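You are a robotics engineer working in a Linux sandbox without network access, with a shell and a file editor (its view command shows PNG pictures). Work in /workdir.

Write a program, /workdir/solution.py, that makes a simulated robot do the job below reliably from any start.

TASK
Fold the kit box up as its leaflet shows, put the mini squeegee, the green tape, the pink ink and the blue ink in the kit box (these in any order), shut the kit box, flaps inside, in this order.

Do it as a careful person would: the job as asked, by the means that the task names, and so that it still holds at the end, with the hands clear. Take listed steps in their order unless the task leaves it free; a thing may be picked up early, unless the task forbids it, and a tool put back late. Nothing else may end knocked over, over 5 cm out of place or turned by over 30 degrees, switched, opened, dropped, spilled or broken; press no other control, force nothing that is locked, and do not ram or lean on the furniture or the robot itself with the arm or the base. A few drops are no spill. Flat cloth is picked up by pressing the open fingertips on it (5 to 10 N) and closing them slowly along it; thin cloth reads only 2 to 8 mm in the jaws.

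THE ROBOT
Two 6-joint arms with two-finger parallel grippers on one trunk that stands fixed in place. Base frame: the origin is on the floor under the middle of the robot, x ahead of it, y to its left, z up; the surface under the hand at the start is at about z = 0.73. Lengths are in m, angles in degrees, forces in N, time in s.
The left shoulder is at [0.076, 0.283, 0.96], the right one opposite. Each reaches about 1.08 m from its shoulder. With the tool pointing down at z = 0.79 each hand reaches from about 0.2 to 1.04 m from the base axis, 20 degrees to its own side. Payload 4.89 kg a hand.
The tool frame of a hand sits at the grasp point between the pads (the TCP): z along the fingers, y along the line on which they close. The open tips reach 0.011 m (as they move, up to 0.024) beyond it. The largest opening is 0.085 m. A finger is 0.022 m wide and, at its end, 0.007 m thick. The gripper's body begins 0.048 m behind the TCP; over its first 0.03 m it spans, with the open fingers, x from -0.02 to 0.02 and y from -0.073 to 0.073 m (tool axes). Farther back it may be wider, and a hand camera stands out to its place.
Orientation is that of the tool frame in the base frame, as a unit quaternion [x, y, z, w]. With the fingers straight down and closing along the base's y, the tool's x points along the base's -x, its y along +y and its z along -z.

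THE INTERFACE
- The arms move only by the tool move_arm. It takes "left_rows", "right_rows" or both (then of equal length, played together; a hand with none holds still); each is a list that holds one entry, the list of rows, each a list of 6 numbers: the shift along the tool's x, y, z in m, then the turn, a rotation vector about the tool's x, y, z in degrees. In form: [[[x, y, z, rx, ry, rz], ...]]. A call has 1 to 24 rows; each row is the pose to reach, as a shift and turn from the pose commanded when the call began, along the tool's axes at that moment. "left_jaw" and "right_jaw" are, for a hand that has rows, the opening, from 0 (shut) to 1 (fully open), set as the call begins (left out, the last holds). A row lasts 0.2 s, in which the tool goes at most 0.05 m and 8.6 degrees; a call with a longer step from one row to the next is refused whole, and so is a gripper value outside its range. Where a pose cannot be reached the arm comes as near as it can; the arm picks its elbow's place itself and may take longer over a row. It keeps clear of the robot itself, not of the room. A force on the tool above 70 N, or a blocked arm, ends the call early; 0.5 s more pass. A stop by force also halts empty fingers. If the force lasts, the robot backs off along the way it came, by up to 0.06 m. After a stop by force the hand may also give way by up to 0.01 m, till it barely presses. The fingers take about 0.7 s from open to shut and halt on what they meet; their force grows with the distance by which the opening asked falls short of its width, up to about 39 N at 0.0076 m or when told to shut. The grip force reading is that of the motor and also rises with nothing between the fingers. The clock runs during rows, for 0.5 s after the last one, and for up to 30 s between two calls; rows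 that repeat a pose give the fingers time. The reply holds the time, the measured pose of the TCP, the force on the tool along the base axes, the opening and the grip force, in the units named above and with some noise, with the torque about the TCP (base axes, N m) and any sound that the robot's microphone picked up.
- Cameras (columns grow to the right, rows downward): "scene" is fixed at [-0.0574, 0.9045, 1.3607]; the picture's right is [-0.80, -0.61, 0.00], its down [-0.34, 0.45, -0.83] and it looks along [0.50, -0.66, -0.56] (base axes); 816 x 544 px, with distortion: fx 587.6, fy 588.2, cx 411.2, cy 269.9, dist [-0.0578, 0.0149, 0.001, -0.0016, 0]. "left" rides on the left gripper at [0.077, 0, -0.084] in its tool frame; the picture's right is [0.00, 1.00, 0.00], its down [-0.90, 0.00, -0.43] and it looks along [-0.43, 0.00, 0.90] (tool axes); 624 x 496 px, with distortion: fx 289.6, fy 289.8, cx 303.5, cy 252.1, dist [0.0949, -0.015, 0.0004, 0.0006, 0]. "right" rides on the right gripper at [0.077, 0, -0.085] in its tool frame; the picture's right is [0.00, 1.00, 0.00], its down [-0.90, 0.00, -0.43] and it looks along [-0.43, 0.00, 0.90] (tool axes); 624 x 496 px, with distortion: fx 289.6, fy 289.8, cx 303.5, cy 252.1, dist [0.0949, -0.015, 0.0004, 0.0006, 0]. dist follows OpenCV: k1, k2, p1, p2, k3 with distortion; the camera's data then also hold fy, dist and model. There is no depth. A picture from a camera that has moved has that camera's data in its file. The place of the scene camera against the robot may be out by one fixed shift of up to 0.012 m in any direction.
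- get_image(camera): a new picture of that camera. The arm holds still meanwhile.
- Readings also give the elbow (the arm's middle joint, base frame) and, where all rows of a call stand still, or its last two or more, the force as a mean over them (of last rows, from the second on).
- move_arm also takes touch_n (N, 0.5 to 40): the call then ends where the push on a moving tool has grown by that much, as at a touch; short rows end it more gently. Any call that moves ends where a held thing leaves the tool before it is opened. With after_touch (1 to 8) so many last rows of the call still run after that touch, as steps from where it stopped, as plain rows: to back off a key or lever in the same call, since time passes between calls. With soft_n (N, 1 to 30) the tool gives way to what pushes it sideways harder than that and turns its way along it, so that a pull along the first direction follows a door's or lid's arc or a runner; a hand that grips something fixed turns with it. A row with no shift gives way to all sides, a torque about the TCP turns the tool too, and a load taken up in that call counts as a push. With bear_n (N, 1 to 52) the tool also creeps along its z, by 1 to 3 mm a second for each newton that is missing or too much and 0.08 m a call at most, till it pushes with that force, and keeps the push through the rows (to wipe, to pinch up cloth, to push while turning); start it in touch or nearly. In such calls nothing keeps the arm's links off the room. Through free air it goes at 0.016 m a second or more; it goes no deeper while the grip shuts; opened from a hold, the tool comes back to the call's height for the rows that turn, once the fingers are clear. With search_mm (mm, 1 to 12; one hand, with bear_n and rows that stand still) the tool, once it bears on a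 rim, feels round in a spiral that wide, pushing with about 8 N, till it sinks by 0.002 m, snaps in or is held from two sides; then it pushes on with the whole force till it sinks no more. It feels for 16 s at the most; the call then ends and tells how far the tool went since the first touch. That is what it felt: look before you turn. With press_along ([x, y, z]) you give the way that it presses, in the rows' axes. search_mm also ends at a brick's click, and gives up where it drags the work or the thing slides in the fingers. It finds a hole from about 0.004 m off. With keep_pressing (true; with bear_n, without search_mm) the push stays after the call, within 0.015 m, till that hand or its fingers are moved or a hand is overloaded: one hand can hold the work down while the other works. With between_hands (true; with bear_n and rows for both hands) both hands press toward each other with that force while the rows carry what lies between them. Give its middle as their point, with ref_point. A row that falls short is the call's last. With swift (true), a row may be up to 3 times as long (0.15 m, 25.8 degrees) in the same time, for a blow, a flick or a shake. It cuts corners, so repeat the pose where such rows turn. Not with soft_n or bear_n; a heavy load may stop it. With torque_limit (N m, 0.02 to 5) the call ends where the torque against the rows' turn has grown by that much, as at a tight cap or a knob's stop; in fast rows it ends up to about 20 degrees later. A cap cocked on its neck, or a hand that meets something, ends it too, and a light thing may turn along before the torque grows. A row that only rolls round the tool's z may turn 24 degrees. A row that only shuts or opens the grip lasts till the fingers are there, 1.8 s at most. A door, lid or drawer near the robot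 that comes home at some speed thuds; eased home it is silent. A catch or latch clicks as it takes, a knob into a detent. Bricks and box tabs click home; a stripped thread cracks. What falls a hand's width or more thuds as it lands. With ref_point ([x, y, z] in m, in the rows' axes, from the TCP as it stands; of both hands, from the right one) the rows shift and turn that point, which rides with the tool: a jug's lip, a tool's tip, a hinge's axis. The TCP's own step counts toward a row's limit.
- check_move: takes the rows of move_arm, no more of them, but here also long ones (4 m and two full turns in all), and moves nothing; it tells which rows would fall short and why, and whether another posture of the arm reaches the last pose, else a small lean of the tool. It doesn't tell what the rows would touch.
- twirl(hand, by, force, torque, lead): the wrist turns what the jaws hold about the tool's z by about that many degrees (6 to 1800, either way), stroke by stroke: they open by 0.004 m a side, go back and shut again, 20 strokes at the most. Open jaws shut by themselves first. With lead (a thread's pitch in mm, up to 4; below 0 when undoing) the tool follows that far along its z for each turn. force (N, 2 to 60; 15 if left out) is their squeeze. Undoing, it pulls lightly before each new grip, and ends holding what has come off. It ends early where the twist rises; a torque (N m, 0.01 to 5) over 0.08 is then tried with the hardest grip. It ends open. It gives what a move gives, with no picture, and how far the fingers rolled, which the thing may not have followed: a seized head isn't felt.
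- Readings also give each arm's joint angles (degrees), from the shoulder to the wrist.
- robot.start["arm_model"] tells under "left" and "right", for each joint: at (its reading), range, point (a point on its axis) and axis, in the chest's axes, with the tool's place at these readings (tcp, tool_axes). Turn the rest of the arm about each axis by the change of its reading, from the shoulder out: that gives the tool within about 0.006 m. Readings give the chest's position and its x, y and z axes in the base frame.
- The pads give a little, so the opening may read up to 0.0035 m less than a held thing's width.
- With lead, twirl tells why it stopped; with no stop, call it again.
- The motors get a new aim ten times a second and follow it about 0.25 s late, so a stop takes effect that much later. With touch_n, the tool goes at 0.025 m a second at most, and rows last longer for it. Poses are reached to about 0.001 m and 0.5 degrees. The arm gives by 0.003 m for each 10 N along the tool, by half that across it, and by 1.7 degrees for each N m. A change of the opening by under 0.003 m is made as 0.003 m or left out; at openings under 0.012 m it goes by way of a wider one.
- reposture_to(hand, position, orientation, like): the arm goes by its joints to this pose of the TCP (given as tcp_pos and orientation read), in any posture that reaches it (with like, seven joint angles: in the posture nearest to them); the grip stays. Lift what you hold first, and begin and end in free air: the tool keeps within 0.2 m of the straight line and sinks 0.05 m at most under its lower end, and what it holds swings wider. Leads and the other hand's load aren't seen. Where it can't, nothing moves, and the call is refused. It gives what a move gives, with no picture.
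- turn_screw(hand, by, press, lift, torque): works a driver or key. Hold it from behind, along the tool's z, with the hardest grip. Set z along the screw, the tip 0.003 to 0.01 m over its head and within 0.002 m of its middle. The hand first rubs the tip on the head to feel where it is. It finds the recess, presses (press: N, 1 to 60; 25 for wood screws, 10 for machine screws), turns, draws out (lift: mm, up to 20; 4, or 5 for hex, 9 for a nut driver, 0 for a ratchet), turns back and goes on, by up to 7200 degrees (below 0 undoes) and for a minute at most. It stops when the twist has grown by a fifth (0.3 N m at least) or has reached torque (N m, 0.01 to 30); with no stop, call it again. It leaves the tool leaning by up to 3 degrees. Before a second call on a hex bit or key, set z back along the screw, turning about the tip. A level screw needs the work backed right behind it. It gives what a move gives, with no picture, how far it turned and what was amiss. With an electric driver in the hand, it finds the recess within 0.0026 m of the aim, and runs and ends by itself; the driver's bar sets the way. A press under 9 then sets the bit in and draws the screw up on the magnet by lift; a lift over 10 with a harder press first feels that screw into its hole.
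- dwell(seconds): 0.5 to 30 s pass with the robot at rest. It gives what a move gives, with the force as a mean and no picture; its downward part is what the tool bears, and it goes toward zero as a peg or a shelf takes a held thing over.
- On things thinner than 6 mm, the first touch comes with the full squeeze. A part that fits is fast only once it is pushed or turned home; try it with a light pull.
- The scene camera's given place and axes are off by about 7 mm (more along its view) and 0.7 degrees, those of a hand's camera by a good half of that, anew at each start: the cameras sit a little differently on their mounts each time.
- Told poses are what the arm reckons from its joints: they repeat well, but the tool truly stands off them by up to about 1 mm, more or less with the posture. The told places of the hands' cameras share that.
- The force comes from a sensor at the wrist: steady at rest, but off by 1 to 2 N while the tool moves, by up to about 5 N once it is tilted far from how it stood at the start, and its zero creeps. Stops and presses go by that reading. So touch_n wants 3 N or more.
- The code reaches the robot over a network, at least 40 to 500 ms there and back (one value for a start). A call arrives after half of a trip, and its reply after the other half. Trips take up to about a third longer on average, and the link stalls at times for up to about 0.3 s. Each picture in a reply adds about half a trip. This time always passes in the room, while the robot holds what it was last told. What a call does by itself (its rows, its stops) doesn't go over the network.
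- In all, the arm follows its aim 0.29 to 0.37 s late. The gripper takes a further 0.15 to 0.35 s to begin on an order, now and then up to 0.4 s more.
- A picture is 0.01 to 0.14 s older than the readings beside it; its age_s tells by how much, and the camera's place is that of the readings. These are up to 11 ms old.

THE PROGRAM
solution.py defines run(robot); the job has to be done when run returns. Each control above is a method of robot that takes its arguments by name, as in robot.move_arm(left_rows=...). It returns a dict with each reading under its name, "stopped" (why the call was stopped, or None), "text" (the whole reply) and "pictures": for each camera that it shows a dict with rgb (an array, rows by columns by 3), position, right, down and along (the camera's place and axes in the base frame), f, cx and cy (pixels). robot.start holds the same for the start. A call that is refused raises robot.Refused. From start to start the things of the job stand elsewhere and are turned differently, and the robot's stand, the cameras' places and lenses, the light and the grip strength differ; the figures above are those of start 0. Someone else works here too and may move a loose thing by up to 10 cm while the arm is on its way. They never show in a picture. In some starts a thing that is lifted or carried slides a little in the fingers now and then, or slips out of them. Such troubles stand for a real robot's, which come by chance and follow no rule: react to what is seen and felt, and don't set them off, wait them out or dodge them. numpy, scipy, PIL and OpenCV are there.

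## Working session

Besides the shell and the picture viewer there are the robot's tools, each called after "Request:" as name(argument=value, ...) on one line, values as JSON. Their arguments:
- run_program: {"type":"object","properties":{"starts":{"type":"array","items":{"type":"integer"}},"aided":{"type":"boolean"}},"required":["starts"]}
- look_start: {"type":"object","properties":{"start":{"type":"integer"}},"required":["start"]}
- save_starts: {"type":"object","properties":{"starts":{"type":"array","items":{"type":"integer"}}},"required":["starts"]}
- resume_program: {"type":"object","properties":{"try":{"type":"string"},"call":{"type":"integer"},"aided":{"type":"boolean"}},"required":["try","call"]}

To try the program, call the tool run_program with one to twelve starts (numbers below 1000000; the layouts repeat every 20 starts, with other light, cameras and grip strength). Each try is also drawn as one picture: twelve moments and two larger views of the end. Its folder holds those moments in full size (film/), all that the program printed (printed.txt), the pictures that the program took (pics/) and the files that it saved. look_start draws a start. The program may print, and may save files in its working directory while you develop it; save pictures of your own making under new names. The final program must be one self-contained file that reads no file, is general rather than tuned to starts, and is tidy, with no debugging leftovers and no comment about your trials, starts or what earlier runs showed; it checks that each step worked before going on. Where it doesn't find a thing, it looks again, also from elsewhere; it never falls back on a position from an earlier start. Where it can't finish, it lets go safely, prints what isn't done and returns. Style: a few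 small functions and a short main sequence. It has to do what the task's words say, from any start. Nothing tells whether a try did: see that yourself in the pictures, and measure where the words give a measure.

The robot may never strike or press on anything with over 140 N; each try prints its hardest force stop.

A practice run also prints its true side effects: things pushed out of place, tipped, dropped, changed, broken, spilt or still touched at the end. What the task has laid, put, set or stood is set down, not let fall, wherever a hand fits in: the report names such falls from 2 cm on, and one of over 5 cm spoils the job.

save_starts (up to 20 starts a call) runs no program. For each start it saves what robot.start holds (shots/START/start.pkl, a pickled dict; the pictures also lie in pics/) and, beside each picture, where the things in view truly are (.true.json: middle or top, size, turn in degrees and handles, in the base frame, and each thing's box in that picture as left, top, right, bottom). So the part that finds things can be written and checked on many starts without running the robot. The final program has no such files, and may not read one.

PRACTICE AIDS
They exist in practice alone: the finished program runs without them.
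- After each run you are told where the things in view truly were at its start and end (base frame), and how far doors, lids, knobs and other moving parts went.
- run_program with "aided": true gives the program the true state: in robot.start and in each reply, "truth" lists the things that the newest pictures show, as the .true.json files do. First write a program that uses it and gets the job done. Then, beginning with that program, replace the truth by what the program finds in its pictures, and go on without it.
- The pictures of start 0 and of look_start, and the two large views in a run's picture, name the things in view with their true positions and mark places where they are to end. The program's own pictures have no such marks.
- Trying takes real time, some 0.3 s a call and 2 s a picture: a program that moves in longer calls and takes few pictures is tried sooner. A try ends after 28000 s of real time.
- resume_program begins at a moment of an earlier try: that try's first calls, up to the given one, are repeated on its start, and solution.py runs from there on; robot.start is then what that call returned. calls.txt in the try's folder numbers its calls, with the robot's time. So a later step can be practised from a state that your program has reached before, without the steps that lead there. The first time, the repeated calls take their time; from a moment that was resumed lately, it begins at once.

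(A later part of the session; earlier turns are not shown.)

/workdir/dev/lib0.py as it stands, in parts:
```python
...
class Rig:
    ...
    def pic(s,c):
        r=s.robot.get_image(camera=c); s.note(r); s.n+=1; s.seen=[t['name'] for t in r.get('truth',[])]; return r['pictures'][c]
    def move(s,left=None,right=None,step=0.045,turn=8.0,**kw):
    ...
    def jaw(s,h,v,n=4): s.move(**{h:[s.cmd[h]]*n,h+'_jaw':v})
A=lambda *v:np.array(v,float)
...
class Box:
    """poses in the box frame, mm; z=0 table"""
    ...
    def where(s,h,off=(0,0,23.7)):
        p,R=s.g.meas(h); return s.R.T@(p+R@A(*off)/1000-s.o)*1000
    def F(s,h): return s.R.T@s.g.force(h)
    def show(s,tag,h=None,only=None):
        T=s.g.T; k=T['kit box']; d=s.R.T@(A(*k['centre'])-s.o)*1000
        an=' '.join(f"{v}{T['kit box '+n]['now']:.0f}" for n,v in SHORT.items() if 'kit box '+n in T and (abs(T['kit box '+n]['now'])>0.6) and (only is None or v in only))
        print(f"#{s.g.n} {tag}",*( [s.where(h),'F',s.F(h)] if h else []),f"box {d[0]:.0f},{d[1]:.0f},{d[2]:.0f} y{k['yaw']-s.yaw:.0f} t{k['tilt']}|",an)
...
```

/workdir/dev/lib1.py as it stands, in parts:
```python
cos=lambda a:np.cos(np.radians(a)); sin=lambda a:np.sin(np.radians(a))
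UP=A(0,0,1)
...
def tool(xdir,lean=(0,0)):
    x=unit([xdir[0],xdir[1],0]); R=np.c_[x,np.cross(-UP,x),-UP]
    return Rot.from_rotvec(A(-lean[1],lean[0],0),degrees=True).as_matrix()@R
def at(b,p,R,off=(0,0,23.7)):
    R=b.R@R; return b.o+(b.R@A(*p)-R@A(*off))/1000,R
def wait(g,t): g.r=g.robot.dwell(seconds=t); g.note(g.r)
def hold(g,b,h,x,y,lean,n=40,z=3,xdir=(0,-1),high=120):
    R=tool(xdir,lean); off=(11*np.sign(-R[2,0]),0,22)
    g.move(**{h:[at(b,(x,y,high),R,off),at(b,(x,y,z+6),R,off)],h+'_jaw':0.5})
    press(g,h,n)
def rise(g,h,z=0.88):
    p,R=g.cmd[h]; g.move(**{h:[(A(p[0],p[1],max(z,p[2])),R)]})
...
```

View /workdir/runs/017_start16/film.png

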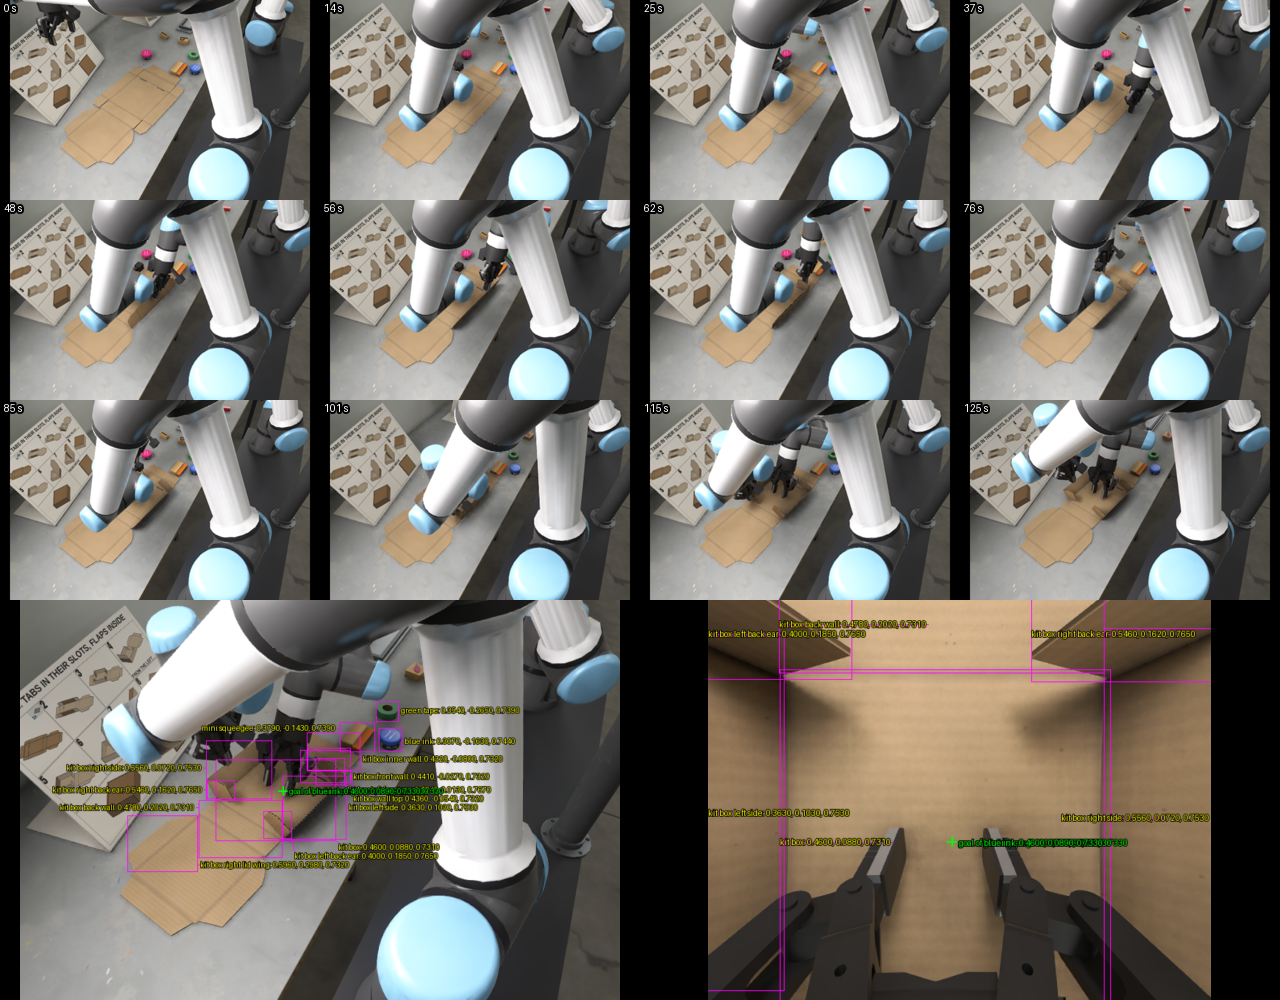

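```bash
cd /workdir; cat runs/017_start16/calls.txt | cut -c1-160 | tail -60; cat runs/017_start16/printed.txt; ls pics runs/002_start1/pics
```

```text
1 2.9 s move_arm
2 3.1 s get_image
3 8.0 s move_arm
4 10.0 s move_arm
5 13.5 s move_arm
6 15.8 s move_arm
7 18.3 s move_arm
8 19.6 s move_arm
9 22.7 s move_arm
10 25.0 s move_arm
11 30.7 s dwell
12 32.4 s move_arm
13 34.0 s move_arm
14 36.7 s move_arm
15 39.0 s move_arm
16 41.4 s move_arm
17 42.7 s move_arm
18 45.8 s move_arm
19 48.1 s move_arm
20 53.9 s dwell
21 55.5 s move_arm
22 55.8 s get_image
23 56.2 s get_image
24 56.6 s get_image
25 58.7 s move_arm
26 61.8 s move_arm
27 64.0 s move_arm
28 68.8 s dwell
29 70.6 s move_arm
30 72.8 s move_arm
31 75.8 s move_arm
32 78.1 s move_arm
33 82.9 s dwell
34 84.5 s move_arm
35 84.8 s get_image
36 86.2 s move_arm
37 89.5 s move_arm
38 93.4 s move_arm
39 95.5 s move_arm
40 97.8 s move_arm
41 100.6 s move_arm
42 102.9 s move_arm
43 107.7 s dwell
44 110.2 s move_arm
45 112.6 s move_arm
46 115.5 s move_arm
47 117.7 s move_arm
48 122.5 s dwell
49 124.2 s move_arm
50 124.4 s get_image
#4 e90 [ -59.6 -100.3   30.1] F [-0.3 -1.7 -0.3] box 0,0,1 y0 t0| LS80 RS71 LFE90
#5 etop [-72.8 -56.8  30.2] F [ 1.  -0.7 -0.8] box 0,0,1 y0 t0| LS62 RS71 LFE158
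#6 eoff [-64.2 -67.  100.4] F [ 0.9 -0.7 -0.5] box 0,0,1 y0 t0| LS62 RS71 LFE92
#8 e90 [ 59.9 -99.8  30.1] F [ 0.1 -1.3 -0.2] box 0,0,1 y0 t0| LS62 RS83 LFE92 RFE92
#9 etop [ 73.7 -56.8  30.3] F [ 0.4 -1.  -0.5] box 1,0,1 y0 t0| LS62 RS63 LFE92 RFE159
#10 eoff [ 64.  -67.  100.5] F [ 0.3 -0.1 -0.6] box 1,0,1 y0 t0| LS62 RS63 LFE92 RFE93
   ! 12 ['stopped in row 3 (left hand): the held thing left the tool; the commanded pose is now the measured one']
#17 e90 [-60.2  99.9  30.5] F [-0.4  1.1  0.9] box 0,0,1 y0 t0| LS81 RS63 LFE92 RFE93 LBE93
#18 etop [-73.1  55.8  30.1] F [ 0.7 -0.5  0.2] box 0,0,1 y0 t0| LS62 RS63 LFE92 RFE93 LBE160
#19 eoff [-63.8  66.5  99.8] F [ 0.3 -0.4  0.2] box 0,0,1 y0 t0| LS61 RS63 LFE92 RFE93 LBE93
#21 e90 [ 60.2 100.   30.8] F [0.7 1.  0.2] box 1,0,1 y0 t0| LS61 RS83 LFE92 RFE93 LBE93
#22 etop [73.6 56.3 30.3] F [-0.6 -0.1  0.3] box 1,1,1 y0 t0| LS61 RS64 LFE92 RFE93 LBE93
#23 eoff [64.1 65.9 99.9] F [ 0.5 -0.4  0.1] box 1,1,1 y0 t0| LS61 RS64 LFE92 RFE93 LBE93
#24 end box 1,1,1 y0 t0| LS61 RS64 LFE92 RFE93 LBE93 RBE92
pics:

runs/002_start1/pics:
000_left.json
000_left.png
000_right.json
000_right.png
000_scene.json
000_scene.png
002_left.json
002_left.png
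004_left.json
004_left.png
007_left.json
007_left.png
009_left.json
009_left.png
011_left.json
011_left.png
014_left.json
014_left.png
016_left.json
016_left.png
019_left.json
019_left.png
021_left.json
021_left.png
024_left.json
024_left.png
026_left.json
026_left.png
028_left.json
028_left.png
```

```bash
cd /workdir; cat > dev/lib2.py <<'EOF'
def lift_off(g,h,z=0.88):
    for _ in range(2):
        rise(g,h,z)
        if not g.r['stopped']: break
dF=lambda a:A(0,-cos(a),sin(a))
def iw_pose(b,a,c,r=15,x=0):
    p=A(x,-91.7,1.5)+48.1*dF(a)+6.8*dF((a+c)/2)+r*dF(c)
    return at(b,p,tool((-1,0),(0,c-90)))
def ang(g,n): return g.T['kit box '+n]['now']
EOF
cat dev/lib0.py dev/lib1.py dev/lib2.py - > solution.py <<'EOF'
def run(robot):
    g=Rig(robot); g.pic('right'); g.pic('scene'); b=Box(g)
    lift_off(g,'right'); g.move(right=[at(b,(0,-200,140),tool((0,1),(0,-10)))])
    g.move(right=[at(b,(0,-200,140),tool((-1,0),(0,-10))),at(b,(0,-200,140),tool((0,-1),(0,0)))],right_jaw=0)
    hold(g,b,'left',0,0,(0,30),30,xdir=(0,1))
    g.pic('scene')
    h='right'; R=tool((0,-1)); L=101.3; off=(-11,0,23.7)
    P=lambda r,z:at(b,A(0,-91.7-r,z),R,off)
    g.move(right=[P(L+7,60),P(L+7,6),P(L+7,-0.3)])
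    g.move(right=[P(L-5,-0.3)]*2,step=0.003); b.show('edge',h)
    g.move(right=[P(L*cos(k)-5,(L-3)*sin(k)) for k in range(4,25,4)]); b.show('l1',h)
    g.move(right=[P(L+5,30),P(L+5,3)]); b.show('rel',h)
    r=70
    g.move(right=[P(r*cos(k)+3*sin(k),1.5+r*sin(k)-3*cos(k)) for k in range(10,91,10)]); b.show('l2',h)
    wait(g,3); b.show('held',h)
    g.move(right=[P(40,70),P(90,110)]); b.show('off',h)
    g.pic('scene'); g.pic('right'); b.show('end')
EOF
```

```text
(no output)
```

Request:
resume_program(try="017_start16", call=50, aided=true)

```text
start 16: the program ran to its end; ended at 158 s after 18 calls; force stops 0; side effects: kit is still touched; picture: runs/018_start16/film.png
truly, at the start (base frame, m): kit box middle [0.456, 0.087, 0.731], turned -9.0 degrees; mini squeegee middle [0.379, -0.143, 0.739], turned -94.0 degrees; kit box inside top [0.456, 0.089, 0.733], turned -9.0 degrees; green tape middle [0.354, -0.265, 0.739], turned 9.0 degrees; pink ink middle [0.556, -0.155, 0.744], turned -63.0 degrees; blue ink middle [0.307, -0.163, 0.744], turned -99.0 degrees; box leaflet middle [0.789, 0.174, 0.863], turned -80.0 degrees; kit box right back ear middle [0.584, 0.183, 0.731], turned to 0.0 degrees (shut 90.0, open 0.0); letter i block middle [0.555, -0.35, 0.742], turned -110.0 degrees; kit box right lid wing middle [0.593, 0.297, 0.731], turned to 0.0 degrees (shut 90.0, open 0.0); kit box right side middle [0.565, 0.069, 0.731], turned to 0.0 degrees (shut 90.0, open 0.0); letter p block middle [0.445, -0.355, 0.742], turned -78.0 degrees; kit box back wall middle [0.475, 0.202, 0.731], turned to -0.0 degrees (shut 90.0, open 0.0); kit box lid middle [0.493, 0.311, 0.731], turned to 0.0 degrees (shut 90.0, open 0.0);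 kit box right front ear middle [0.546, -0.046, 0.731], turned to -0.0 degrees (shut 90.0, open 0.0); type leaflet middle [0.764, -0.61, 0.863], turned -90.0 degrees
truly, at the end (base frame, m): kit box middle [0.46, 0.087, 0.731], turned -9.0 degrees; mini squeegee middle [0.379, -0.143, 0.739], turned -94.0 degrees; kit box inside top [0.46, 0.089, 0.733], turned -9.0 degrees; green tape middle [0.354, -0.265, 0.739], turned 9.0 degrees; pink ink middle [0.556, -0.155, 0.744], turned -63.0 degrees; blue ink middle [0.307, -0.163, 0.744], turned -99.0 degrees; kit box right side middle [0.556, 0.072, 0.753], turned to 63.5 degrees (shut 90.0, open 0.0); kit box left side middle [0.363, 0.103, 0.753], turned to 61.4 degrees (shut 90.0, open 0.0); kit box left back ear middle [0.401, 0.185, 0.765], turned to 93.0 degrees (shut 90.0, open 0.0); kit box right front ear middle [0.516, -0.01, 0.766], turned to 92.5 degrees (shut 90.0, open 0.0); kit box back wall middle [0.479, 0.202, 0.731], turned to 0.1 degrees (shut 90.0, open 0.0); kit box left front ear middle [0.374, 0.013, 0.767], turned to 91.5 degrees (shut 90.0, open 0.0); kit box front wall middle [0.441, -0.027, 0.732], turned to 0.7 degrees (shut 90.0, open 0.0); kit box inner wall middle [0.432, -0.08, 0.732], turned to -0.8 degrees (shut 90.0, open 0.0); kit box wall top middle [0.437, -0.054, 0.732], turned to -0.7 degrees (shut 90.0, open 0.0); kit box lid middle [0.497, 0.311, 0.732], turned to -0.1 degrees (shut 90.0, open 0.0)
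truly, parts that move: kit box right back ear turns from 90 (shut) to 0 (open) degrees: 0 at the start, 0 to 92.5 on the way, 92.4 at the end; kit box right lid wing turns from 90 (shut) to 0 (open) degrees: 0 at the start, 0 to 0 on the way, -0 at the end; kit box right side turns from 90 (shut) to 0 (open) degrees: 0 at the start, 0 to 83.4 on the way, 63.5 at the end; kit box back wall turns from 90 (shut) to 0 (open) degrees: -0 at the start, -0 to 0.2 on the way, 0.1 at the end; kit box lid turns from 90 (shut) to 0 (open) degrees: 0 at the start, -0.2 to 0 on the way, -0.1 at the end; kit box right front ear turns from 90 (shut) to 0 (open) degrees: -0 at the start, -0 to 159.2 on the way, 92.5 at the end; kit box left side turns from 90 (shut) to 0 (open) degrees: 68.8 at the start, 61.4 to 80.8 on the way, 61.4 at the end; kit box front wall turns from 90 (shut) to 0 (open) degrees: 0.2 at the start, -0 to 10.4 on the way, 0.7 at the end
   ! 3 ['stopped in row 3 (right hand): the held thing left the tool; the commanded pose is now the measured one']
#11 edge [  -0.5 -204.2    0.3] F [  1.  -15.6   2.5] box 0,-1,1 y0 t0| LS61 RS64 LFE92 RFE92 LBE93 RBE92
#12 l1 [  -0.1 -192.9   40.7] F [-0.3 -9.8  2.5] box 0,0,1 y0 t0| LS61 RS64 LFE92 RFE92 LBE93 RBE92 FW10 WT15 IW14
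#13 rel [  -0.2 -209.6    3.4] F [ 0.2 -1.  -0.2] box 0,0,1 y0 t0| LS61 RS64 LFE92 RFE92 LBE93 RBE92 FW1 WT-1 IW-1
#14 l2 [  -0.8 -105.5   71.9] F [ 0.2 -0.4 -0.9] box 0,0,1 y0 t0| LS61 RS64 LFE92 RFE92 LBE93 RBE92 FW1 WT-1 IW-1
#14 held [  -0.6 -105.7   72. ] F [ 0.1 -0.3 -0.6] box 0,-1,1 y0 t0| LS61 RS64 LFE92 RFE92 LBE93 RBE92 FW1 WT-1 IW-1
#15 off [   0.3 -192.8  110.3] F [-0.1  0.1 -0.6] box 0,-1,1 y0 t0| LS61 RS64 LFE92 RFE92 LBE93 RBE92 FW1 WT-1 IW-1
#17 end box 0,-1,1 y0 t0| LS61 RS64 LFE92 RFE92 LBE93 RBE92 FW1 WT-1 IW-1
```

```bash
cd /workdir; tail -20 runs/018_start16/calls.txt | tr '\n' ';'
cat dev/lib0.py dev/lib1.py dev/lib2.py - > solution.py <<'EOF'
def run(robot):
    g=Rig(robot); g.pic('scene'); g.pic('right'); b=Box(g)
    h='right'; R=tool((0,-1)); L=50; off=(-11,0,23.7)
    only=('FW','WT','IW','LFE','RFE','LS','RS')
    P=lambda r,z:at(b,A(0,-143-r,z),R,off)
    g.move(right=[P(L+7,60),P(L+7,6),P(L+7,-0.3)])
    g.move(right=[P(L-6,-0.3)]*2,step=0.003); b.show('edge',h,only)
    for ks in (range(4,25,4),range(28,45,4)):
        g.move(right=[P(L*cos(k)-6,(L-1)*sin(k)) for k in ks]); b.show('l1',h,only)
    for r in (20,10,0,-10,-20,-30):
        g.move(right=[P(r,32 if r>-15 else 32+(r+10)*0.6)],step=0.005); b.show('p',h,only)
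    wait(g,4); b.show('held',h,only)
    g.move(right=[P(0,40),P(20,110)]); b.show('off',h,only)
    g.pic('scene'); g.pic('right'); b.show('end')
EOF
```

```text
49 124.2 s move_arm;50 124.4 s get_image;51 124.8 s get_image;52 125.2 s get_image;53 126.7 s move_arm;54 128.0 s move_arm;55 129.8 s move_arm;56 135.5 s move_arm;57 139.4 s move_arm;58 141.4 s move_arm;59 141.7 s get_image;60 143.7 s move_arm;61 145.6 s move_arm;62 147.7 s move_arm;63 148.9 s move_arm;64 151.6 s move_arm;65 155.4 s dwell;66 156.8 s move_arm;67 157.1 s get_image;68 157.5 s get_image;
```

Request:
resume_program(try="018_start16", call=68, aided=true)

```text
start 16: the program ran to its end; ended at 182 s after 16 calls; force stops 0; side effects: kit is still touched; picture: runs/019_start16/film.png
truly, at the start (base frame, m): kit box middle [0.456, 0.087, 0.731], turned -9.0 degrees; mini squeegee middle [0.379, -0.143, 0.739], turned -94.0 degrees; kit box inside top [0.456, 0.089, 0.733], turned -9.0 degrees; green tape middle [0.354, -0.265, 0.739], turned 9.0 degrees; pink ink middle [0.556, -0.155, 0.744], turned -63.0 degrees; blue ink middle [0.307, -0.163, 0.744], turned -99.0 degrees; box leaflet middle [0.789, 0.174, 0.863], turned -80.0 degrees; kit box right back ear middle [0.584, 0.183, 0.731], turned to 0.0 degrees (shut 90.0, open 0.0); letter i block middle [0.555, -0.35, 0.742], turned -110.0 degrees; kit box right lid wing middle [0.593, 0.297, 0.731], turned to 0.0 degrees (shut 90.0, open 0.0); kit box right side middle [0.565, 0.069, 0.731], turned to 0.0 degrees (shut 90.0, open 0.0); letter p block middle [0.445, -0.355, 0.742], turned -78.0 degrees; kit box back wall middle [0.475, 0.202, 0.731], turned to -0.0 degrees (shut 90.0, open 0.0); kit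 box lid middle [0.493, 0.311, 0.731], turned to 0.0 degrees (shut 90.0, open 0.0); kit box right front ear middle [0.546, -0.046, 0.731], turned to -0.0 degrees (shut 90.0, open 0.0); type leaflet middle [0.764, -0.61, 0.863], turned -90.0 degrees
truly, at the end (base frame, m): kit box middle [0.46, 0.088, 0.731], turned -9.0 degrees; mini squeegee middle [0.379, -0.143, 0.739], turned -94.0 degrees; kit box inside top [0.461, 0.09, 0.733], turned -9.0 degrees; green tape middle [0.354, -0.265, 0.739], turned 9.0 degrees; pink ink middle [0.556, -0.155, 0.744], turned -63.0 degrees; blue ink middle [0.307, -0.163, 0.744], turned -99.0 degrees; kit box right side middle [0.556, 0.073, 0.753], turned to 63.5 degrees (shut 90.0, open 0.0); kit box left side middle [0.364, 0.104, 0.753], turned to 61.4 degrees (shut 90.0, open 0.0); kit box right back ear middle [0.546, 0.162, 0.765], turned to 92.4 degrees (shut 90.0, open 0.0); kit box inner wall middle [0.436, -0.058, 0.756], turned to 81.9 degrees (shut 90.0, open 0.0); kit box left back ear middle [0.401, 0.186, 0.765], turned to 93.0 degrees (shut 90.0, open 0.0); kit box right front ear middle [0.516, -0.009, 0.766], turned to 92.5 degrees (shut 90.0, open 0.0); kit box back wall middle [0.479, 0.203, 0.731], turned to 0.1 degrees (shut 90.0, open 0.0); kit box left front ear middle [0.375, 0.014, 0.767], turned to 91.5 degrees (shut 90.0, open 0.0); kit box front wall middle [0.442, -0.026, 0.731], turned to -0.0 degrees (shut 90.0, open 0.0); kit box wall top middle [0.437, -0.053, 0.732], turned to 3.2 degrees (shut 90.0, open 0.0)
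truly, parts that move: kit box right back ear turns from 90 (shut) to 0 (open) degrees: 0 at the start, 0 to 92.5 on the way, 92.4 at the end; kit box right lid wing turns from 90 (shut) to 0 (open) degrees: 0 at the start, 0 to 0 on the way, -0 at the end; kit box right side turns from 90 (shut) to 0 (open) degrees: 0 at the start, 0 to 63.5 on the way, 63.5 at the end; kit box back wall turns from 90 (shut) to 0 (open) degrees: -0 at the start, -0 to 0.1 on the way, 0.1 at the end; kit box lid turns from 90 (shut) to 0 (open) degrees: 0 at the start, -0.1 to 0 on the way, -0.1 at the end; kit box right front ear turns from 90 (shut) to 0 (open) degrees: -0 at the start, -0 to 92.5 on the way, 92.5 at the end; kit box left side turns from 90 (shut) to 0 (open) degrees: 61.4 at the start, 61.4 to 61.4 on the way, 61.4 at the end; kit box left front ear turns from 90 (shut) to 0 (open) degrees: 91.5 at the start, 91.5 to 91.5 on the way, 91.5 at the end
#4 edge [  -0.2 -203.     0.2] F [  0.5 -16.6   5. ] box -0,1,1 y0 t0| LS61 RS64 LFE92 RFE92 FW1 WT-1 IW-1
#5 l1 [  -0.2 -198.1   20.3] F [ -0.7 -15.2   3.4] box -0,1,1 y0 t0| LS61 RS64 LFE92 RFE92 WT12 IW12
#6 l1 [  -0.1 -187.1   36.6] F [ -0.2 -13.5   8.1] box -0,1,1 y0 t0| LS61 RS64 LFE92 RFE92 WT16 IW33
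#7 p [  -0.1 -177.3   40.1] F [ -4.4 -16.5  23.7] box -0,1,1 y0 t0| LS61 RS64 LFE92 RFE92 WT3 IW61
#8 p [  -0.5 -164.3   32.2] F [ 0.1 -3.8  1.3] box -0,1,1 y0 t0| LS61 RS64 LFE92 RFE92 FW5 WT12 IW65
#9 p [  -0.1 -155.    32.6] F [-2.  -5.8  0.9] box -0,1,1 y0 t0| LS61 RS64 LFE92 RFE92 FW7 WT14 IW73
#10 p [   0.3 -144.9   32.1] F [ 1.1 -5.7  1.7] box -0,1,1 y0 t0| LS61 RS64 LFE92 RFE92 FW9 WT14 IW97
#11 p [  -0.1 -134.6   26.6] F [ 0.1 -3.9  1. ] box -0,1,1 y0 t0| LS61 RS64 LFE92 RFE92 FW5 WT13 IW122
#12 p [  -0.3 -123.8   21.1] F [-0.2 -3.1  1.2] box -0,1,1 y0 t0| LS61 RS64 LFE92 RFE92 FW2 WT12 IW141
#12 held [  -0.3 -123.9   21. ] F [ 0.1 -2.6  1. ] box -0,1,1 y0 t0| LS61 RS64 LFE92 RFE92 FW1 WT11 IW142
#13 off [  -0.1 -174.4  109.6] F [ 0.1 -0.5 -0.6] box -0,1,1 y0 t0| LS61 RS64 LFE92 RFE92 WT3 IW82
#15 end box -0,1,1 y0 t0| LS61 RS64 LFE92 RFE92 LBE93 RBE92 WT3 IW82
```

```bash
cd /workdir; tail -2 runs/019_start16/calls.txt | tr '\n' ';'
cat >> dev/lib2.py <<'EOF'
def tipoff(w): return float(np.interp(w,[0,21,42,64,85],[23.7,24,22,18,11]))
def jawpose(b,yc,z,w,lean=0,x=0): return at(b,(x,yc,z),tool((-1,0),(0,lean)),(0,0,tipoff(w)))
EOF
cat dev/lib0.py dev/lib1.py dev/lib2.py - > solution.py <<'EOF'
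def run(robot):
    g=Rig(robot); g.pic('scene'); g.pic('right'); b=Box(g)
    h='right'; R=tool((0,-1)); L=56.4; off=(-11,0,23.7)
    only=('FW','WT','IW','LFE','RFE','LS','RS')
    P=lambda r,z:at(b,A(0,-91.7-r,z),R,off)
    g.move(right=[P(L+12,90),P(L+7,6),P(L+7,-0.3)])
    g.move(right=[P(L-7,-0.3)]*2,step=0.003); b.show('edge',h,only)
    for ks in (range(4,25,4),range(28,45,4)):
        g.move(right=[P(L*cos(k)-7,(L-3)*sin(k)) for k in ks]); b.show('l1',h,only)
    for r in (20,10,5,0):
        g.move(right=[P(r,33)],step=0.005); b.show('p',h,only)
    wait(g,4); b.show('held',h,only); g.pic('scene'); g.pic('left')
    g.move(right=[P(40,33),P(60,110)]); b.show('off',h,only)
    g.move(right=[jawpose(b,-150,120,85)],right_jaw=1)
    g.pic('scene'); g.pic('right'); b.show('end')
EOF
```

```text
83 181.6 s get_image;84 182.0 s get_image;
```

Request:
resume_program(try="019_start16", call=84, aided=true)

```text
start 16: the program ran to its end; ended at 207 s after 17 calls; force stops 0; side effects: kit is still touched; picture: runs/020_start16/film.png
truly, at the start (base frame, m): kit box middle [0.456, 0.087, 0.731], turned -9.0 degrees; mini squeegee middle [0.379, -0.143, 0.739], turned -94.0 degrees; kit box inside top [0.456, 0.089, 0.733], turned -9.0 degrees; green tape middle [0.354, -0.265, 0.739], turned 9.0 degrees; pink ink middle [0.556, -0.155, 0.744], turned -63.0 degrees; blue ink middle [0.307, -0.163, 0.744], turned -99.0 degrees; box leaflet middle [0.789, 0.174, 0.863], turned -80.0 degrees; kit box right back ear middle [0.584, 0.183, 0.731], turned to 0.0 degrees (shut 90.0, open 0.0); letter i block middle [0.555, -0.35, 0.742], turned -110.0 degrees; kit box right lid wing middle [0.593, 0.297, 0.731], turned to 0.0 degrees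 (shut 90.0, open 0.0); kit box right side middle [0.565, 0.069, 0.731], turned to 0.0 degrees (shut 90.0, open 0.0); letter p block middle [0.445, -0.355, 0.742], turned -78.0 degrees; kit box back wall middle [0.475, 0.202, 0.731], turned to -0.0 degrees (shut 90.0, open 0.0); kit box lid middle [0.493, 0.311, 0.731], turned to 0.0 degrees (shut 90.0, open 0.0); kit box right front ear middle [0.546, -0.046, 0.731], turned to -0.0 degrees (shut 90.0, open 0.0); type leaflet middle [0.764, -0.61, 0.863], turned -90.0 degrees
truly, at the end (base frame, m): kit box middle [0.461, 0.089, 0.731], turned -9.0 degrees; mini squeegee middle [0.379, -0.143, 0.739], turned -94.0 degrees; kit box inside top [0.461, 0.09, 0.733], turned -9.0 degrees; green tape middle [0.354, -0.265, 0.739], turned 9.0 degrees; pink ink middle [0.556, -0.155, 0.744], turned -63.0 degrees; blue ink middle [0.307, -0.163, 0.744], turned -99.0 degrees; kit box inner wall middle [0.442, -0.023, 0.794], turned to 70.1 degrees (shut 90.0, open 0.0); kit box wall top middle [0.44, -0.034, 0.771], turned to 1.6 degrees (shut 90.0, open 0.0); kit box right side middle [0.556, 0.073, 0.753], turned to 63.8 degrees (shut 90.0, open 0.0); kit box left side middle [0.364, 0.105, 0.753], turned to 61.7 degrees (shut 90.0, open 0.0); kit box front wall middle [0.443, -0.017, 0.75], turned to 50.6 degrees (shut 90.0, open 0.0); kit box right back ear middle [0.547, 0.163, 0.765], turned to 92.4 degrees (shut 90.0, open 0.0); kit box left back ear middle [0.402, 0.186, 0.765], turned to 92.9 degrees (shut 90.0, open 0.0); kit box right front ear middle [0.516, -0.008, 0.766], turned to 92.6 degrees (shut 90.0, open 0.0); kit box back wall middle [0.479, 0.203, 0.731], turned to 0.1 degrees (shut 90.0, open 0.0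); kit box left front ear middle [0.375, 0.014, 0.766], turned to 91.6 degrees (shut 90.0, open 0.0)
truly, parts that move: kit box right back ear turns from 90 (shut) to 0 (open) degrees: 0 at the start, 0 to 92.4 on the way, 92.4 at the end; kit box right lid wing turns from 90 (shut) to 0 (open) degrees: 0 at the start, 0 to 0 on the way, 0 at the end; kit box right side turns from 90 (shut) to 0 (open) degrees: 0 at the start, 0 to 63.8 on the way, 63.8 at the end; kit box back wall turns from 90 (shut) to 0 (open) degrees: -0 at the start, -0 to 0.1 on the way, 0.1 at the end; kit box lid turns from 90 (shut) to 0 (open) degrees: 0 at the start, 0 to 0 on the way, 0 at the end; kit box right front ear turns from 90 (shut) to 0 (open) degrees: -0 at the start, -0 to 109.6 on the way, 92.6 at the end; kit box left side turns from 90 (shut) to 0 (open) degrees: 61.4 at the start, 61.4 to 61.7 on the way, 61.7 at the end; kit box left back ear turns from 90 (shut) to 0 (open) degrees: 93 at the start, 92.9 to 93 on the way, 92.9 at the end
#4 edge [  -0.1 -158.2    0.3] F [  1.6 -18.2   1.4] box -0,1,1 y0 t0| LS61 RS64 LFE92 RFE92 WT3 IW93
#5 l1 [  -0.2 -152.4   22.2] F [  1.8 -16.4   2.8] box -0,1,1 y0 t0| LS61 RS64 LFE92 RFE92 FW23 WT5 IW92
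#6 l1 [  -0.5 -138.1   37.7] F [ 0.9 -6.3  2.1] box -0,1,1 y0 t0| LS61 RS64 LFE91 RFE92 FW49 WT4 IW83
#7 p [  -0.8 -123.4   33.3] F [-0.1 -4.2  2.1] box -0,1,1 y0 t0| LS61 RS64 LFE91 RFE92 FW68 WT4 IW82
#8 p [  -0.3 -113.1   33.1] F [ 0.5 -4.3  1. ] box -0,1,1 y0 t0| LS61 RS64 LFE99 RFE97 FW79 WT4 IW76
#9 p [  -0.6 -108.3   33.5] F [ 0.8 -3.9  1.3] box -0,1,1 y0 t0| LS62 RS64 LFE104 RFE103 FW84 WT4 IW73
#10 p [  -0.7 -103.2   33.7] F [ 0.8 -3.3  0. ] box -0,1,1 y0 t0| LS62 RS64 LFE111 RFE109 FW90 WT2 IW70
#10 held [  -0.7 -103.    33.7] F [ 0.7 -3.   0.2] box 1,1,1 y0 t0| LS62 RS64 LFE111 RFE110 FW90 WT2 IW70
#13 off [  -0.3 -162.2  109.8] F [-0.9 -0.7  0. ] box 1,1,1 y0 t0| LS62 RS64 LFE92 RFE93 FW51 WT2 IW70
#16 end box 1,1,1 y0 t0| LS62 RS64 LFE92 RFE93 LBE93 RBE92 FW51 WT2 IW70
```

```bash
cd /workdir; ls runs/020_start16/pics; python3 -c "
import cv2,numpy as np,glob
fs=sorted(glob.glob('runs/020_start16/pics/*.png'))[-4:]
print(fs)
ims=[cv2.resize(cv2.imread(f),(624,470)) if 'scene' not in f else cv2.resize(cv2.imread(f)[120:340,230:522],(624,470)) for f in fs]
cv2.imwrite('pics/a.png',np.vstack([np.hstack(ims[:2]),np.hstack(ims[2:])]))"
```

```text
115_right.json
115_right.png
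116_scene.json
116_scene.png
117_right.json
117_right.png
128_scene.json
128_scene.png
129_left.json
129_left.png
132_scene.json
132_scene.png
133_right.json
133_right.png
['runs/020_start16/pics/128_scene.png', 'runs/020_start16/pics/129_left.png', 'runs/020_start16/pics/132_scene.png', 'runs/020_start16/pics/133_right.png']
```

View /workdir/pics/a.png

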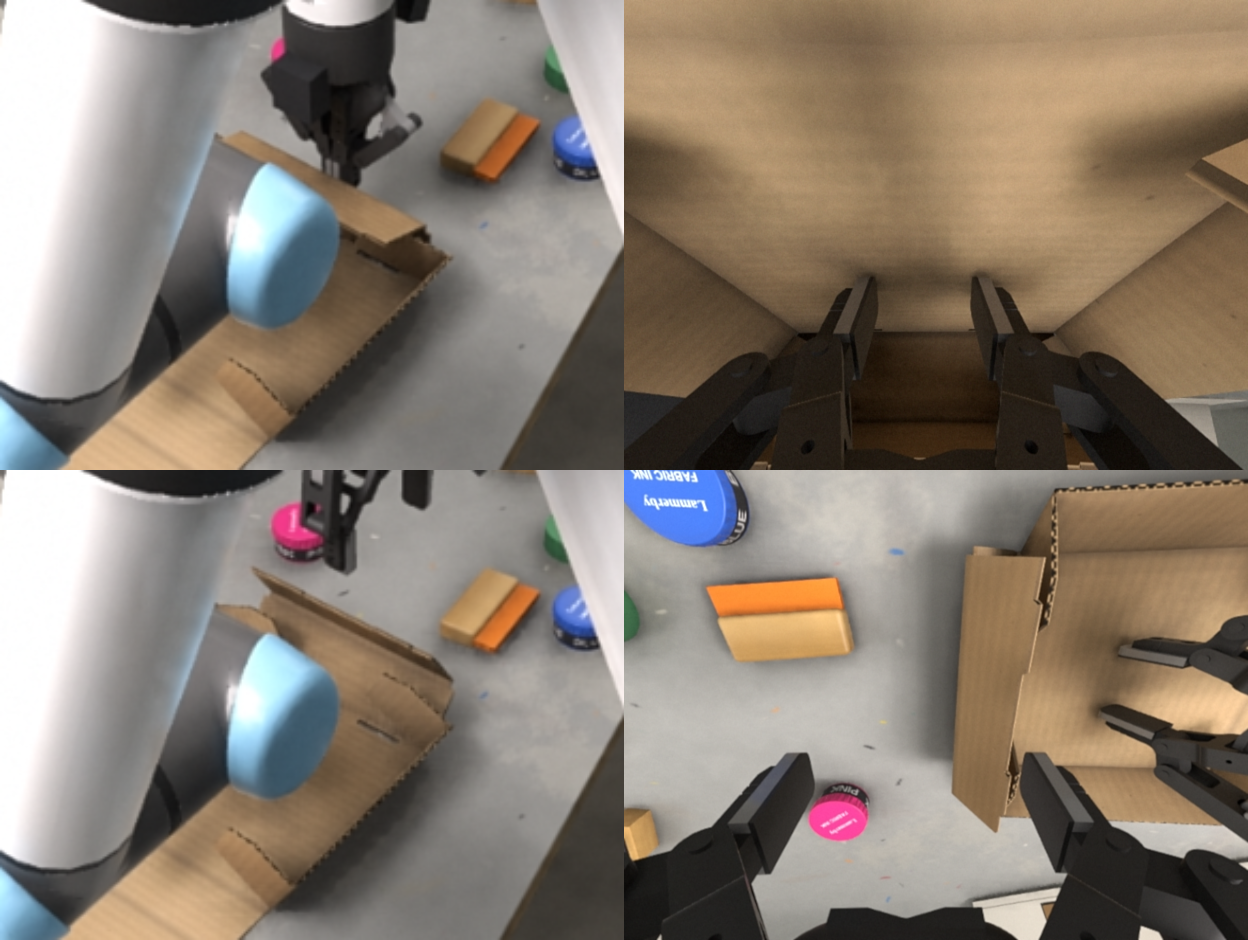

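```bash
cd /workdir; tail -2 runs/020_start16/calls.txt | tr '\n' ';'
cat dev/lib0.py dev/lib1.py dev/lib2.py - > solution.py <<'EOF'
def run(robot):
    g=Rig(robot); g.pic('scene'); g.pic('right'); b=Box(g)
    h='right'
    only=('FW','WT','IW','LFE','RFE','LS','RS')
    def sh(t): 
        b.show(t,None,only); print('    ',b.where(h,(0,0,0)),b.F(h),round(g.r['right_grip_width']*1000,1))
    I=lambda y,z,w=85:jawpose(b,y-w/2,z,w)
    g.move(right=[I(-125,100),I(-118,76)])
    for y,z in ((-95,76),(-70,66),(-60,52),(-59,40),(-60,28),(-64,18)):
        g.move(right=[I(y,z)],step=0.008); sh('d')
    g.pic('left')
    for w,yi,z in ((60,-64,16),(42,-64,14),(30,-66,12),(22,-72,10),(15,-79,10),(9,-83.7,10)):
        g.move(right=[I(yi,z,w)]*3,right_jaw=w/85,step=0.006); sh('c')
    g.pic('left'); wait(g,2)
    g.jaw(h,0.4); sh('o')
    rise(g,h); sh('up')
    g.pic('scene'); g.pic('right'); b.show('end')
EOF
```

```text
100 206.2 s get_image;101 206.6 s get_image;
```

Request:
resume_program(try="020_start16", call=101, aided=true)

```text
start 16: the program ran to its end; ended at 240 s after 22 calls; force stops 0; side effects: kit is still touched; picture: runs/021_start16/film.png
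truly, at the start (base frame, m): kit box middle [0.456, 0.087, 0.731], turned -9.0 degrees; mini squeegee middle [0.379, -0.143, 0.739], turned -94.0 degrees; kit box inside top [0.456, 0.089, 0.733], turned -9.0 degrees; green tape middle [0.354, -0.265, 0.739], turned 9.0 degrees; pink ink middle [0.556, -0.155, 0.744], turned -63.0 degrees; blue ink middle [0.307, -0.163, 0.744], turned -99.0 degrees; box leaflet middle [0.789, 0.174, 0.863], turned -80.0 degrees; kit box right back ear middle [0.584, 0.183, 0.731], turned to 0.0 degrees (shut 90.0, open 0.0); letter i block middle [0.555, -0.35, 0.742], turned -110.0 degrees; kit box right lid wing middle [0.593, 0.297, 0.731], turned to 0.0 degrees (shut 90.0, open 0.0); kit box right side middle [0.565, 0.069, 0.731], turned to 0.0 degrees (shut 90.0, open 0.0); letter p block middle [0.445, -0.355, 0.742], turned -78.0 degrees; kit box back wall middle [0.475, 0.202, 0.731], turned to -0.0 degrees (shut 90.0, open 0.0); kit box lid middle [0.493, 0.311, 0.731], turned to 0.0 degrees (shut 90.0, open 0.0); kit box right front ear middle [0.546, -0.046, 0.731], turned to -0.0 degrees (shut 90.0, open 0.0); type leaflet middle [0.764, -0.61, 0.863], turned -90.0 degrees
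truly, at the end (base frame, m): kit box middle [0.461, 0.086, 0.731], turned -9.0 degrees; mini squeegee middle [0.379, -0.143, 0.739], turned -94.0 degrees; kit box inside top [0.461, 0.088, 0.733], turned -9.0 degrees; green tape middle [0.354, -0.265, 0.739], turned 9.0 degrees; pink ink middle [0.556, -0.155, 0.744], turned -63.0 degrees; blue ink middle [0.307, -0.163, 0.744], turned -99.0 degrees; kit box inner wall middle [0.444, -0.018, 0.791], turned to 82.6 degrees (shut 90.0, open 0.0); kit box wall top middle [0.441, -0.034, 0.773], turned to 3.3 degrees (shut 90.0, open 0.0); kit box right side middle [0.554, 0.071, 0.754], turned to 71.0 degrees (shut 90.0, open 0.0); kit box left side middle [0.367, 0.102, 0.754], turned to 69.1 degrees (shut 90.0, open 0.0); kit box front wall middle [0.444, -0.018, 0.751], turned to 53.5 degrees (shut 90.0, open 0.0); kit box right back ear middle [0.543, 0.161, 0.763], turned to 92.4 degrees (shut 90.0, open 0.0); kit box left back ear middle [0.406, 0.183, 0.763], turned to 92.9 degrees (shut 90.0, open 0.0); kit box right front ear middle [0.513, -0.01, 0.764], turned to 92.6 degrees (shut 90.0, open 0.0); kit box left front ear middle [0.38, 0.011, 0.764], turned to 91.6 degrees (shut 90.0, open 0.0); kit box back wall middle [0.48, 0.2, 0.732], turned to 0.2 degrees (shut 90.0, open 0.0)
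truly, parts that move: kit box right back ear turns from 90 (shut) to 0 (open) degrees: 0 at the start, 0 to 92.4 on the way, 92.4 at the end; kit box right lid wing turns from 90 (shut) to 0 (open) degrees: 0 at the start, 0 to 0 on the way, 0 at the end; kit box right side turns from 90 (shut) to 0 (open) degrees: 0 at the start, 0 to 84.5 on the way, 71 at the end; kit box back wall turns from 90 (shut) to 0 (open) degrees: -0 at the start, -0 to 0.2 on the way, 0.2 at the end; kit box lid turns from 90 (shut) to 0 (open) degrees: 0 at the start, 0 to 0 on the way, 0 at the end; kit box right front ear turns from 90 (shut) to 0 (open) degrees: -0 at the start, -0 to 147.3 on the way, 92.6 at the end; kit box left side turns from 90 (shut) to 0 (open) degrees: 61.4 at the start, 61.4 to 84.5 on the way, 69.1 at the end; kit box inner wall turns from 90 (shut) to 0 (open) degrees: 81.9 at the start, 70.1 to 102.3 on the way, 82.6 at the end
#4 d box 0,0,1 y0 t0| LS62 RS64 LFE92 RFE93 FW56 WT2 IW81
     [   0.1 -137.9   87.7] [ 0.8 -0.6  0.2] 85.2
#5 d box 0,0,1 y0 t0| LS63 RS64 LFE102 RFE100 FW70 WT4 IW90
     [  -0.4 -112.7   77.9] [ 0.1 -0.9  2. ] 85.6
#6 d box 0,0,1 y0 t0| LS65 RS67 LFE116 RFE114 FW78 WT4 IW89
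     [ -0.  -99.4  70.6] [-2.   5.1 15.6] 86.8
#7 d box 0,0,1 y0 t0| LS73 RS74 LFE134 RFE131 FW88 WT4 IW90
     [  0.2 -94.2  64.2] [-5.  13.1 25.8] 85.6
#8 d box 0,-1,1 y0 t0| LS80 RS80 LFE145 RFE142 FW93 WT4 IW90
     [  0.6 -90.7  58.4] [-5.7 25.1 38. ] 85.6
#9 d box 0,-2,1 y0 t0| LS83 RS83 LFE150 RFE147 FW95 WT4 IW90
     [  0.9 -90.8  55.2] [-8.9 34.5 51. ] 85.6
#11 c box 0,-3,1 y0 t0| LS84 RS84 LFE151 RFE147 FW94 WT6 IW89
     [  1.2 -84.7  54.5] [-5.2 17.8 39. ] 86.0
#12 c box 0,-3,1 y0 t0| LS84 RS84 LFE150 RFE146 FW93 WT6 IW90
     [  0.8 -74.7  51.7] [-1.5 23.7 29.6] 83.6
#13 c box 0,-3,1 y0 t0| LS77 RS78 LFE124 RFE120 FW72 WT5 IW101
     [  0.  -81.3  38.5] [ 1.4 -2.   7.2] 74.0
#14 c box 0,-3,1 y0 t0| LS76 RS77 LFE122 RFE118 FW70 WT5 IW101
     [ -0.  -82.3  38. ] [ 1.4 -0.9  8.3] 74.4
#15 c box 0,-3,1 y0 t0| LS75 RS76 LFE116 RFE113 FW66 WT5 IW102
     [ -0.2 -86.   36.6] [-0.6  0.2  5. ] 75.2
#16 c box 0,-3,1 y0 t0| LS74 RS76 LFE115 RFE111 FW65 WT5 IW102
     [  0.  -87.1  36.2] [-1.   2.6  2.9] 75.2
#18 o box 0,-3,1 y0 t0| LS75 RS76 LFE115 RFE111 FW64 WT5 IW102
     [  0.1 -87.5  36. ] [-0.4  2.1  2.8] 75.2
   ! 19 ['stopped in row 3 (right hand): the held thing left the tool; the commanded pose is now the measured one']
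#19 up box 0,-3,1 y0 t0| LS69 RS71 LFE92 RFE93 FW54 WT3 IW83
     [  0.  -88.3 126.4] [ 0.4  0.5 -0.2] 36.8
#21 end box 0,-3,1 y0 t0| LS69 RS71 LFE92 RFE93 LBE93 RBE92 FW54 WT3 IW83
```

```bash
cd /workdir; grep -h -E "(LS|RS)1[3-7][0-9]" runs/0{08,09,10,11,12,13,14,15,16}*/printed.txt | cut -c1-150 | head -30; grep -l -E "(LS|RS)1[3-7][0-9]" runs/*/printed.txt
```

```text
#22 e90 [ -55.9 -100.5   19.7] F [-4.1 -4.8  3.1] box 16,10,2 y6 t0| LS133 RS71 LFE1 FW-1 IW1
runs/016_start16/printed.txt
```

```bash
cd /workdir; for r in 012 013 014 015 016; do echo == $r; cut -c1-130 runs/${r}*/printed.txt | grep -E "held|over|off|rest" | head -12; done
```

```text
== 012
== 013
rest [139.5 -14.6   2.4] [-0.4 -1.2  0.1] 12.7 -10.0 0
== 014
== 015
a90 t30: 89.3 F4.0>3.6 rest 52.0 0.582 ear -0.0
a90 t30: 90.5 F4.2>4.0 rest 52.5 0.580 ear -0.0
a90 t0: 90.1 F3.4>3.4 rest 52.5 0.583 ear -0.0
a90 t0: 90.2 F4.1>4.1 rest 52.5 0.582 ear -0.0
a110 t0: 109.4 F4.8>4.8 rest 58.4 0.534 ear -0.0
a110 t0: 110.1 F4.3>4.3 rest 60.3 0.548 ear -0.0
a110 t0: 110.0 F4.6>4.6 rest 62.2 0.565 ear -0.0
a110 t0: 110.0 F4.5>4.5 rest 63.2 0.575 ear -0.0
a110 t0: 109.5 F4.2>4.2 rest 63.6 0.581 ear -0.0
a110 t0: 109.9 F3.8>3.8 rest 63.9 0.581 ear -0.0
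a110 t0: 110.3 F4.3>4.3 rest 64.2 0.582 ear -0.0
a110 t0: 110.1 F4.0>4.0 rest 64.4 0.585 ear -0.0
== 016
#10 over [78.5 -5.  35. ] F [ 2.8 -1.   4.6] box 0,0,1 y0 t0| RS121
#10 held [77.8 -4.8 34.6] F [ 1.9 -1.2  3.8] box 0,0,1 y0 t0| RS123
#11 off box 0,0,1 y0 t0| RS71
#18 over [-78.   -5.   34.4] F [-3.6  0.8  3.3] box 3,0,1 y0 t0| LS119 RS71
#18 held [-77.8  -5.   34.3] F [-3.1  0.6  3.2] box 3,0,1 y0 t0| LS119 RS71
#19 off box 3,0,1 y0 t0| LS69 RS71
#24 eoff [-55.9 -72.2 109.5] F [-0.1 -0.6 -0.4] box 18,11,1 y7 t0| LS128 RS70 IW1
#28 eoff [ 57.  -72.3 109.8] F [-0.3 -0.8 -0.4] box 18,11,1 y7 t0| LS127 RS70 IW1
```

```bash
cd /workdir; sed -n '/^def run/,$p' runs/016_start16/solution.py; head -6 runs/016_start16/calls.txt;  sed -n '/^def run/,$p' runs/014_start16/solution.py; cut -c1-130 runs/014*/printed.txt | tail -12
```

```text
def run(robot):
    g=Rig(robot); b=Box(g)
    g.move(left=[b.tip(0,60,220)],right=[b.tip(100,-200,200)],left_jaw=0.5,right_jaw=0)
    g.pic('scene')
    hold(g,b,'left',0,5,(0,30),45)
    for s in (1,-1):
        P=fold_flat(g,b,'right',(s*86.5,-5),(s,0),48.5,tool((-1,0),(0,-20)),127)
        g.move(right=[P(5,40),P(30,45),P(30,110)]); b.show('off')
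        if s==1: g.move(right=[at(b,(0,-120,130),tool((-1,0),(0,-20)))])
    g.pic('scene')
    for sx in (-1,1): ear(g,b,'right',sx,-1,tool((-1,0),(0,-10)))
    g.pic('scene')
1 2.9 s move_arm
2 3.1 s get_image
3 8.0 s move_arm
4 10.0 s move_arm
5 13.5 s move_arm
6 15.8 s move_arm
def run(robot):
    g=Rig(robot); g.pic('scene'); b=Box(g)
    b.o=A(0.456,0.0875,0.73); b.R=rot('z',-9.5)
    off=(11,0,23.7)
    sp=dict(spin=0,lean=(0,0),off=off)
    def show(t):
        print(t,b.where('right',off),b.F('right'),g.T['kit box right side']['now'],g.T['kit box']['yaw'],g.T['kit box']['tilt'])
    Y=-15
    c=lambda a:np.cos(np.radians(a)); s=lambda a:np.sin(np.radians(a))
    P=lambda a,r=36:b.tip(86.5+r*c(a)+1.5*s(a),Y,1.5+r*s(a)-1.5*c(a),**sp)
    def back(a): g.move(right=[P(k) for k in range(a,a-51,-10)]+[b.tip(130,Y,18,**sp)]*2); show('   back')
    cur=65
    for a,t in ((90,0),(90,0),(90,20),(120,0),(120,0),(120,5),(140,0),(160,0),(160,5)):
        g.move(right=[P(k) for k in range(cur,a,10)]+[P(a)]*3); show(f'a{a}')
        if t: g.r=robot.dwell(seconds=t); g.note(g.r); show('dwell')
        back(a); cur=int(g.T['kit box right side']['now'])-10
    g.r=robot.dwell(seconds=30); g.note(g.r); show('dwell')
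    g.pic('scene')
   back [127.6 -15.5  16. ] [0.3 0.2 0.1] 65.8 -10.0 0
a120 [ 68.9 -15.3  32.3] [5.3 0.1 0. ] 120.1 -10.0 0
dwell [ 68.8 -15.4  32.3] [ 4.8 -0.   0.1] 120.3 -10.0 0
   back [127.6 -14.9  16.4] [ 0.2  0.3 -0.2] 70.5 -10.0 0
a140 [ 60.3 -15.4  26.4] [ 6.8 -2.   3.2] 136.8 -10.0 0
   back [127.7 -15.2  16.1] [-0.3  0.1  0. ] 76.0 -10.0 0
a160 [ 56.  -15.3  21.3] [10.9 -3.3 16. ] 147.7 -10.0 0
   back [127.4 -15.2  16.7] [ 0.1 -0.1  0. ] 82.6 -10.0 0
a160 [ 54.4 -15.2  19.2] [ 8.4 -1.8 10.3] 152.0 -10.0 0
dwell [ 53.3 -15.1  17.3] [ 6.9 -1.3  6.7] 155.5 -10.0 0
   back [127.6 -15.7  16. ] [ 0.5 -0.5  0.1] 92.0 -10.0 0
dwell [127.7 -15.6  15.9] [ 0.5 -0.3  0. ] 92.0 -10.0 0
```

```bash
cd /workdir; cat dev/lib0.py dev/lib1.py dev/lib2.py - > solution.py <<'EOF'
def run(robot):
    g=Rig(robot); g.pic('scene'); g.pic('left'); b=Box(g); h='right'
    R=tool((-1,0),(0,-20)); a=20; drop=3*sin(a)+4*(1-cos(a))
    for s in (-1,1):
        o=A(s*86.5,-5,0); u=A(s,0,0); off=(-11*np.sign(R[:,0]@u),0,23.7)
        P=lambda r,z:at(b,o+u*r+UP*(z+drop),R,off)
        r=38
        Q=lambda k:P(r*cos(k)+1.5*sin(k),1.5+r*sin(k)-1.5*cos(k))
        g.move(right=[P(30,110),P(30,34)])
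        g.move(right=[Q(k) for k in range(70,131,10)]); b.show('130',h)
        for k in (140,150,158):
            g.move(right=[Q(k)],step=0.004); b.show(str(k),h)
        wait(g,6); b.show('held',h); g.pic('left')
        g.move(right=[Q(k) for k in range(150,89,-15)]+[P(20,45),P(20,110)]); b.show('off')
    g.pic('scene'); g.pic('left'); b.show('end')
EOF
```

```text
(no output)
```

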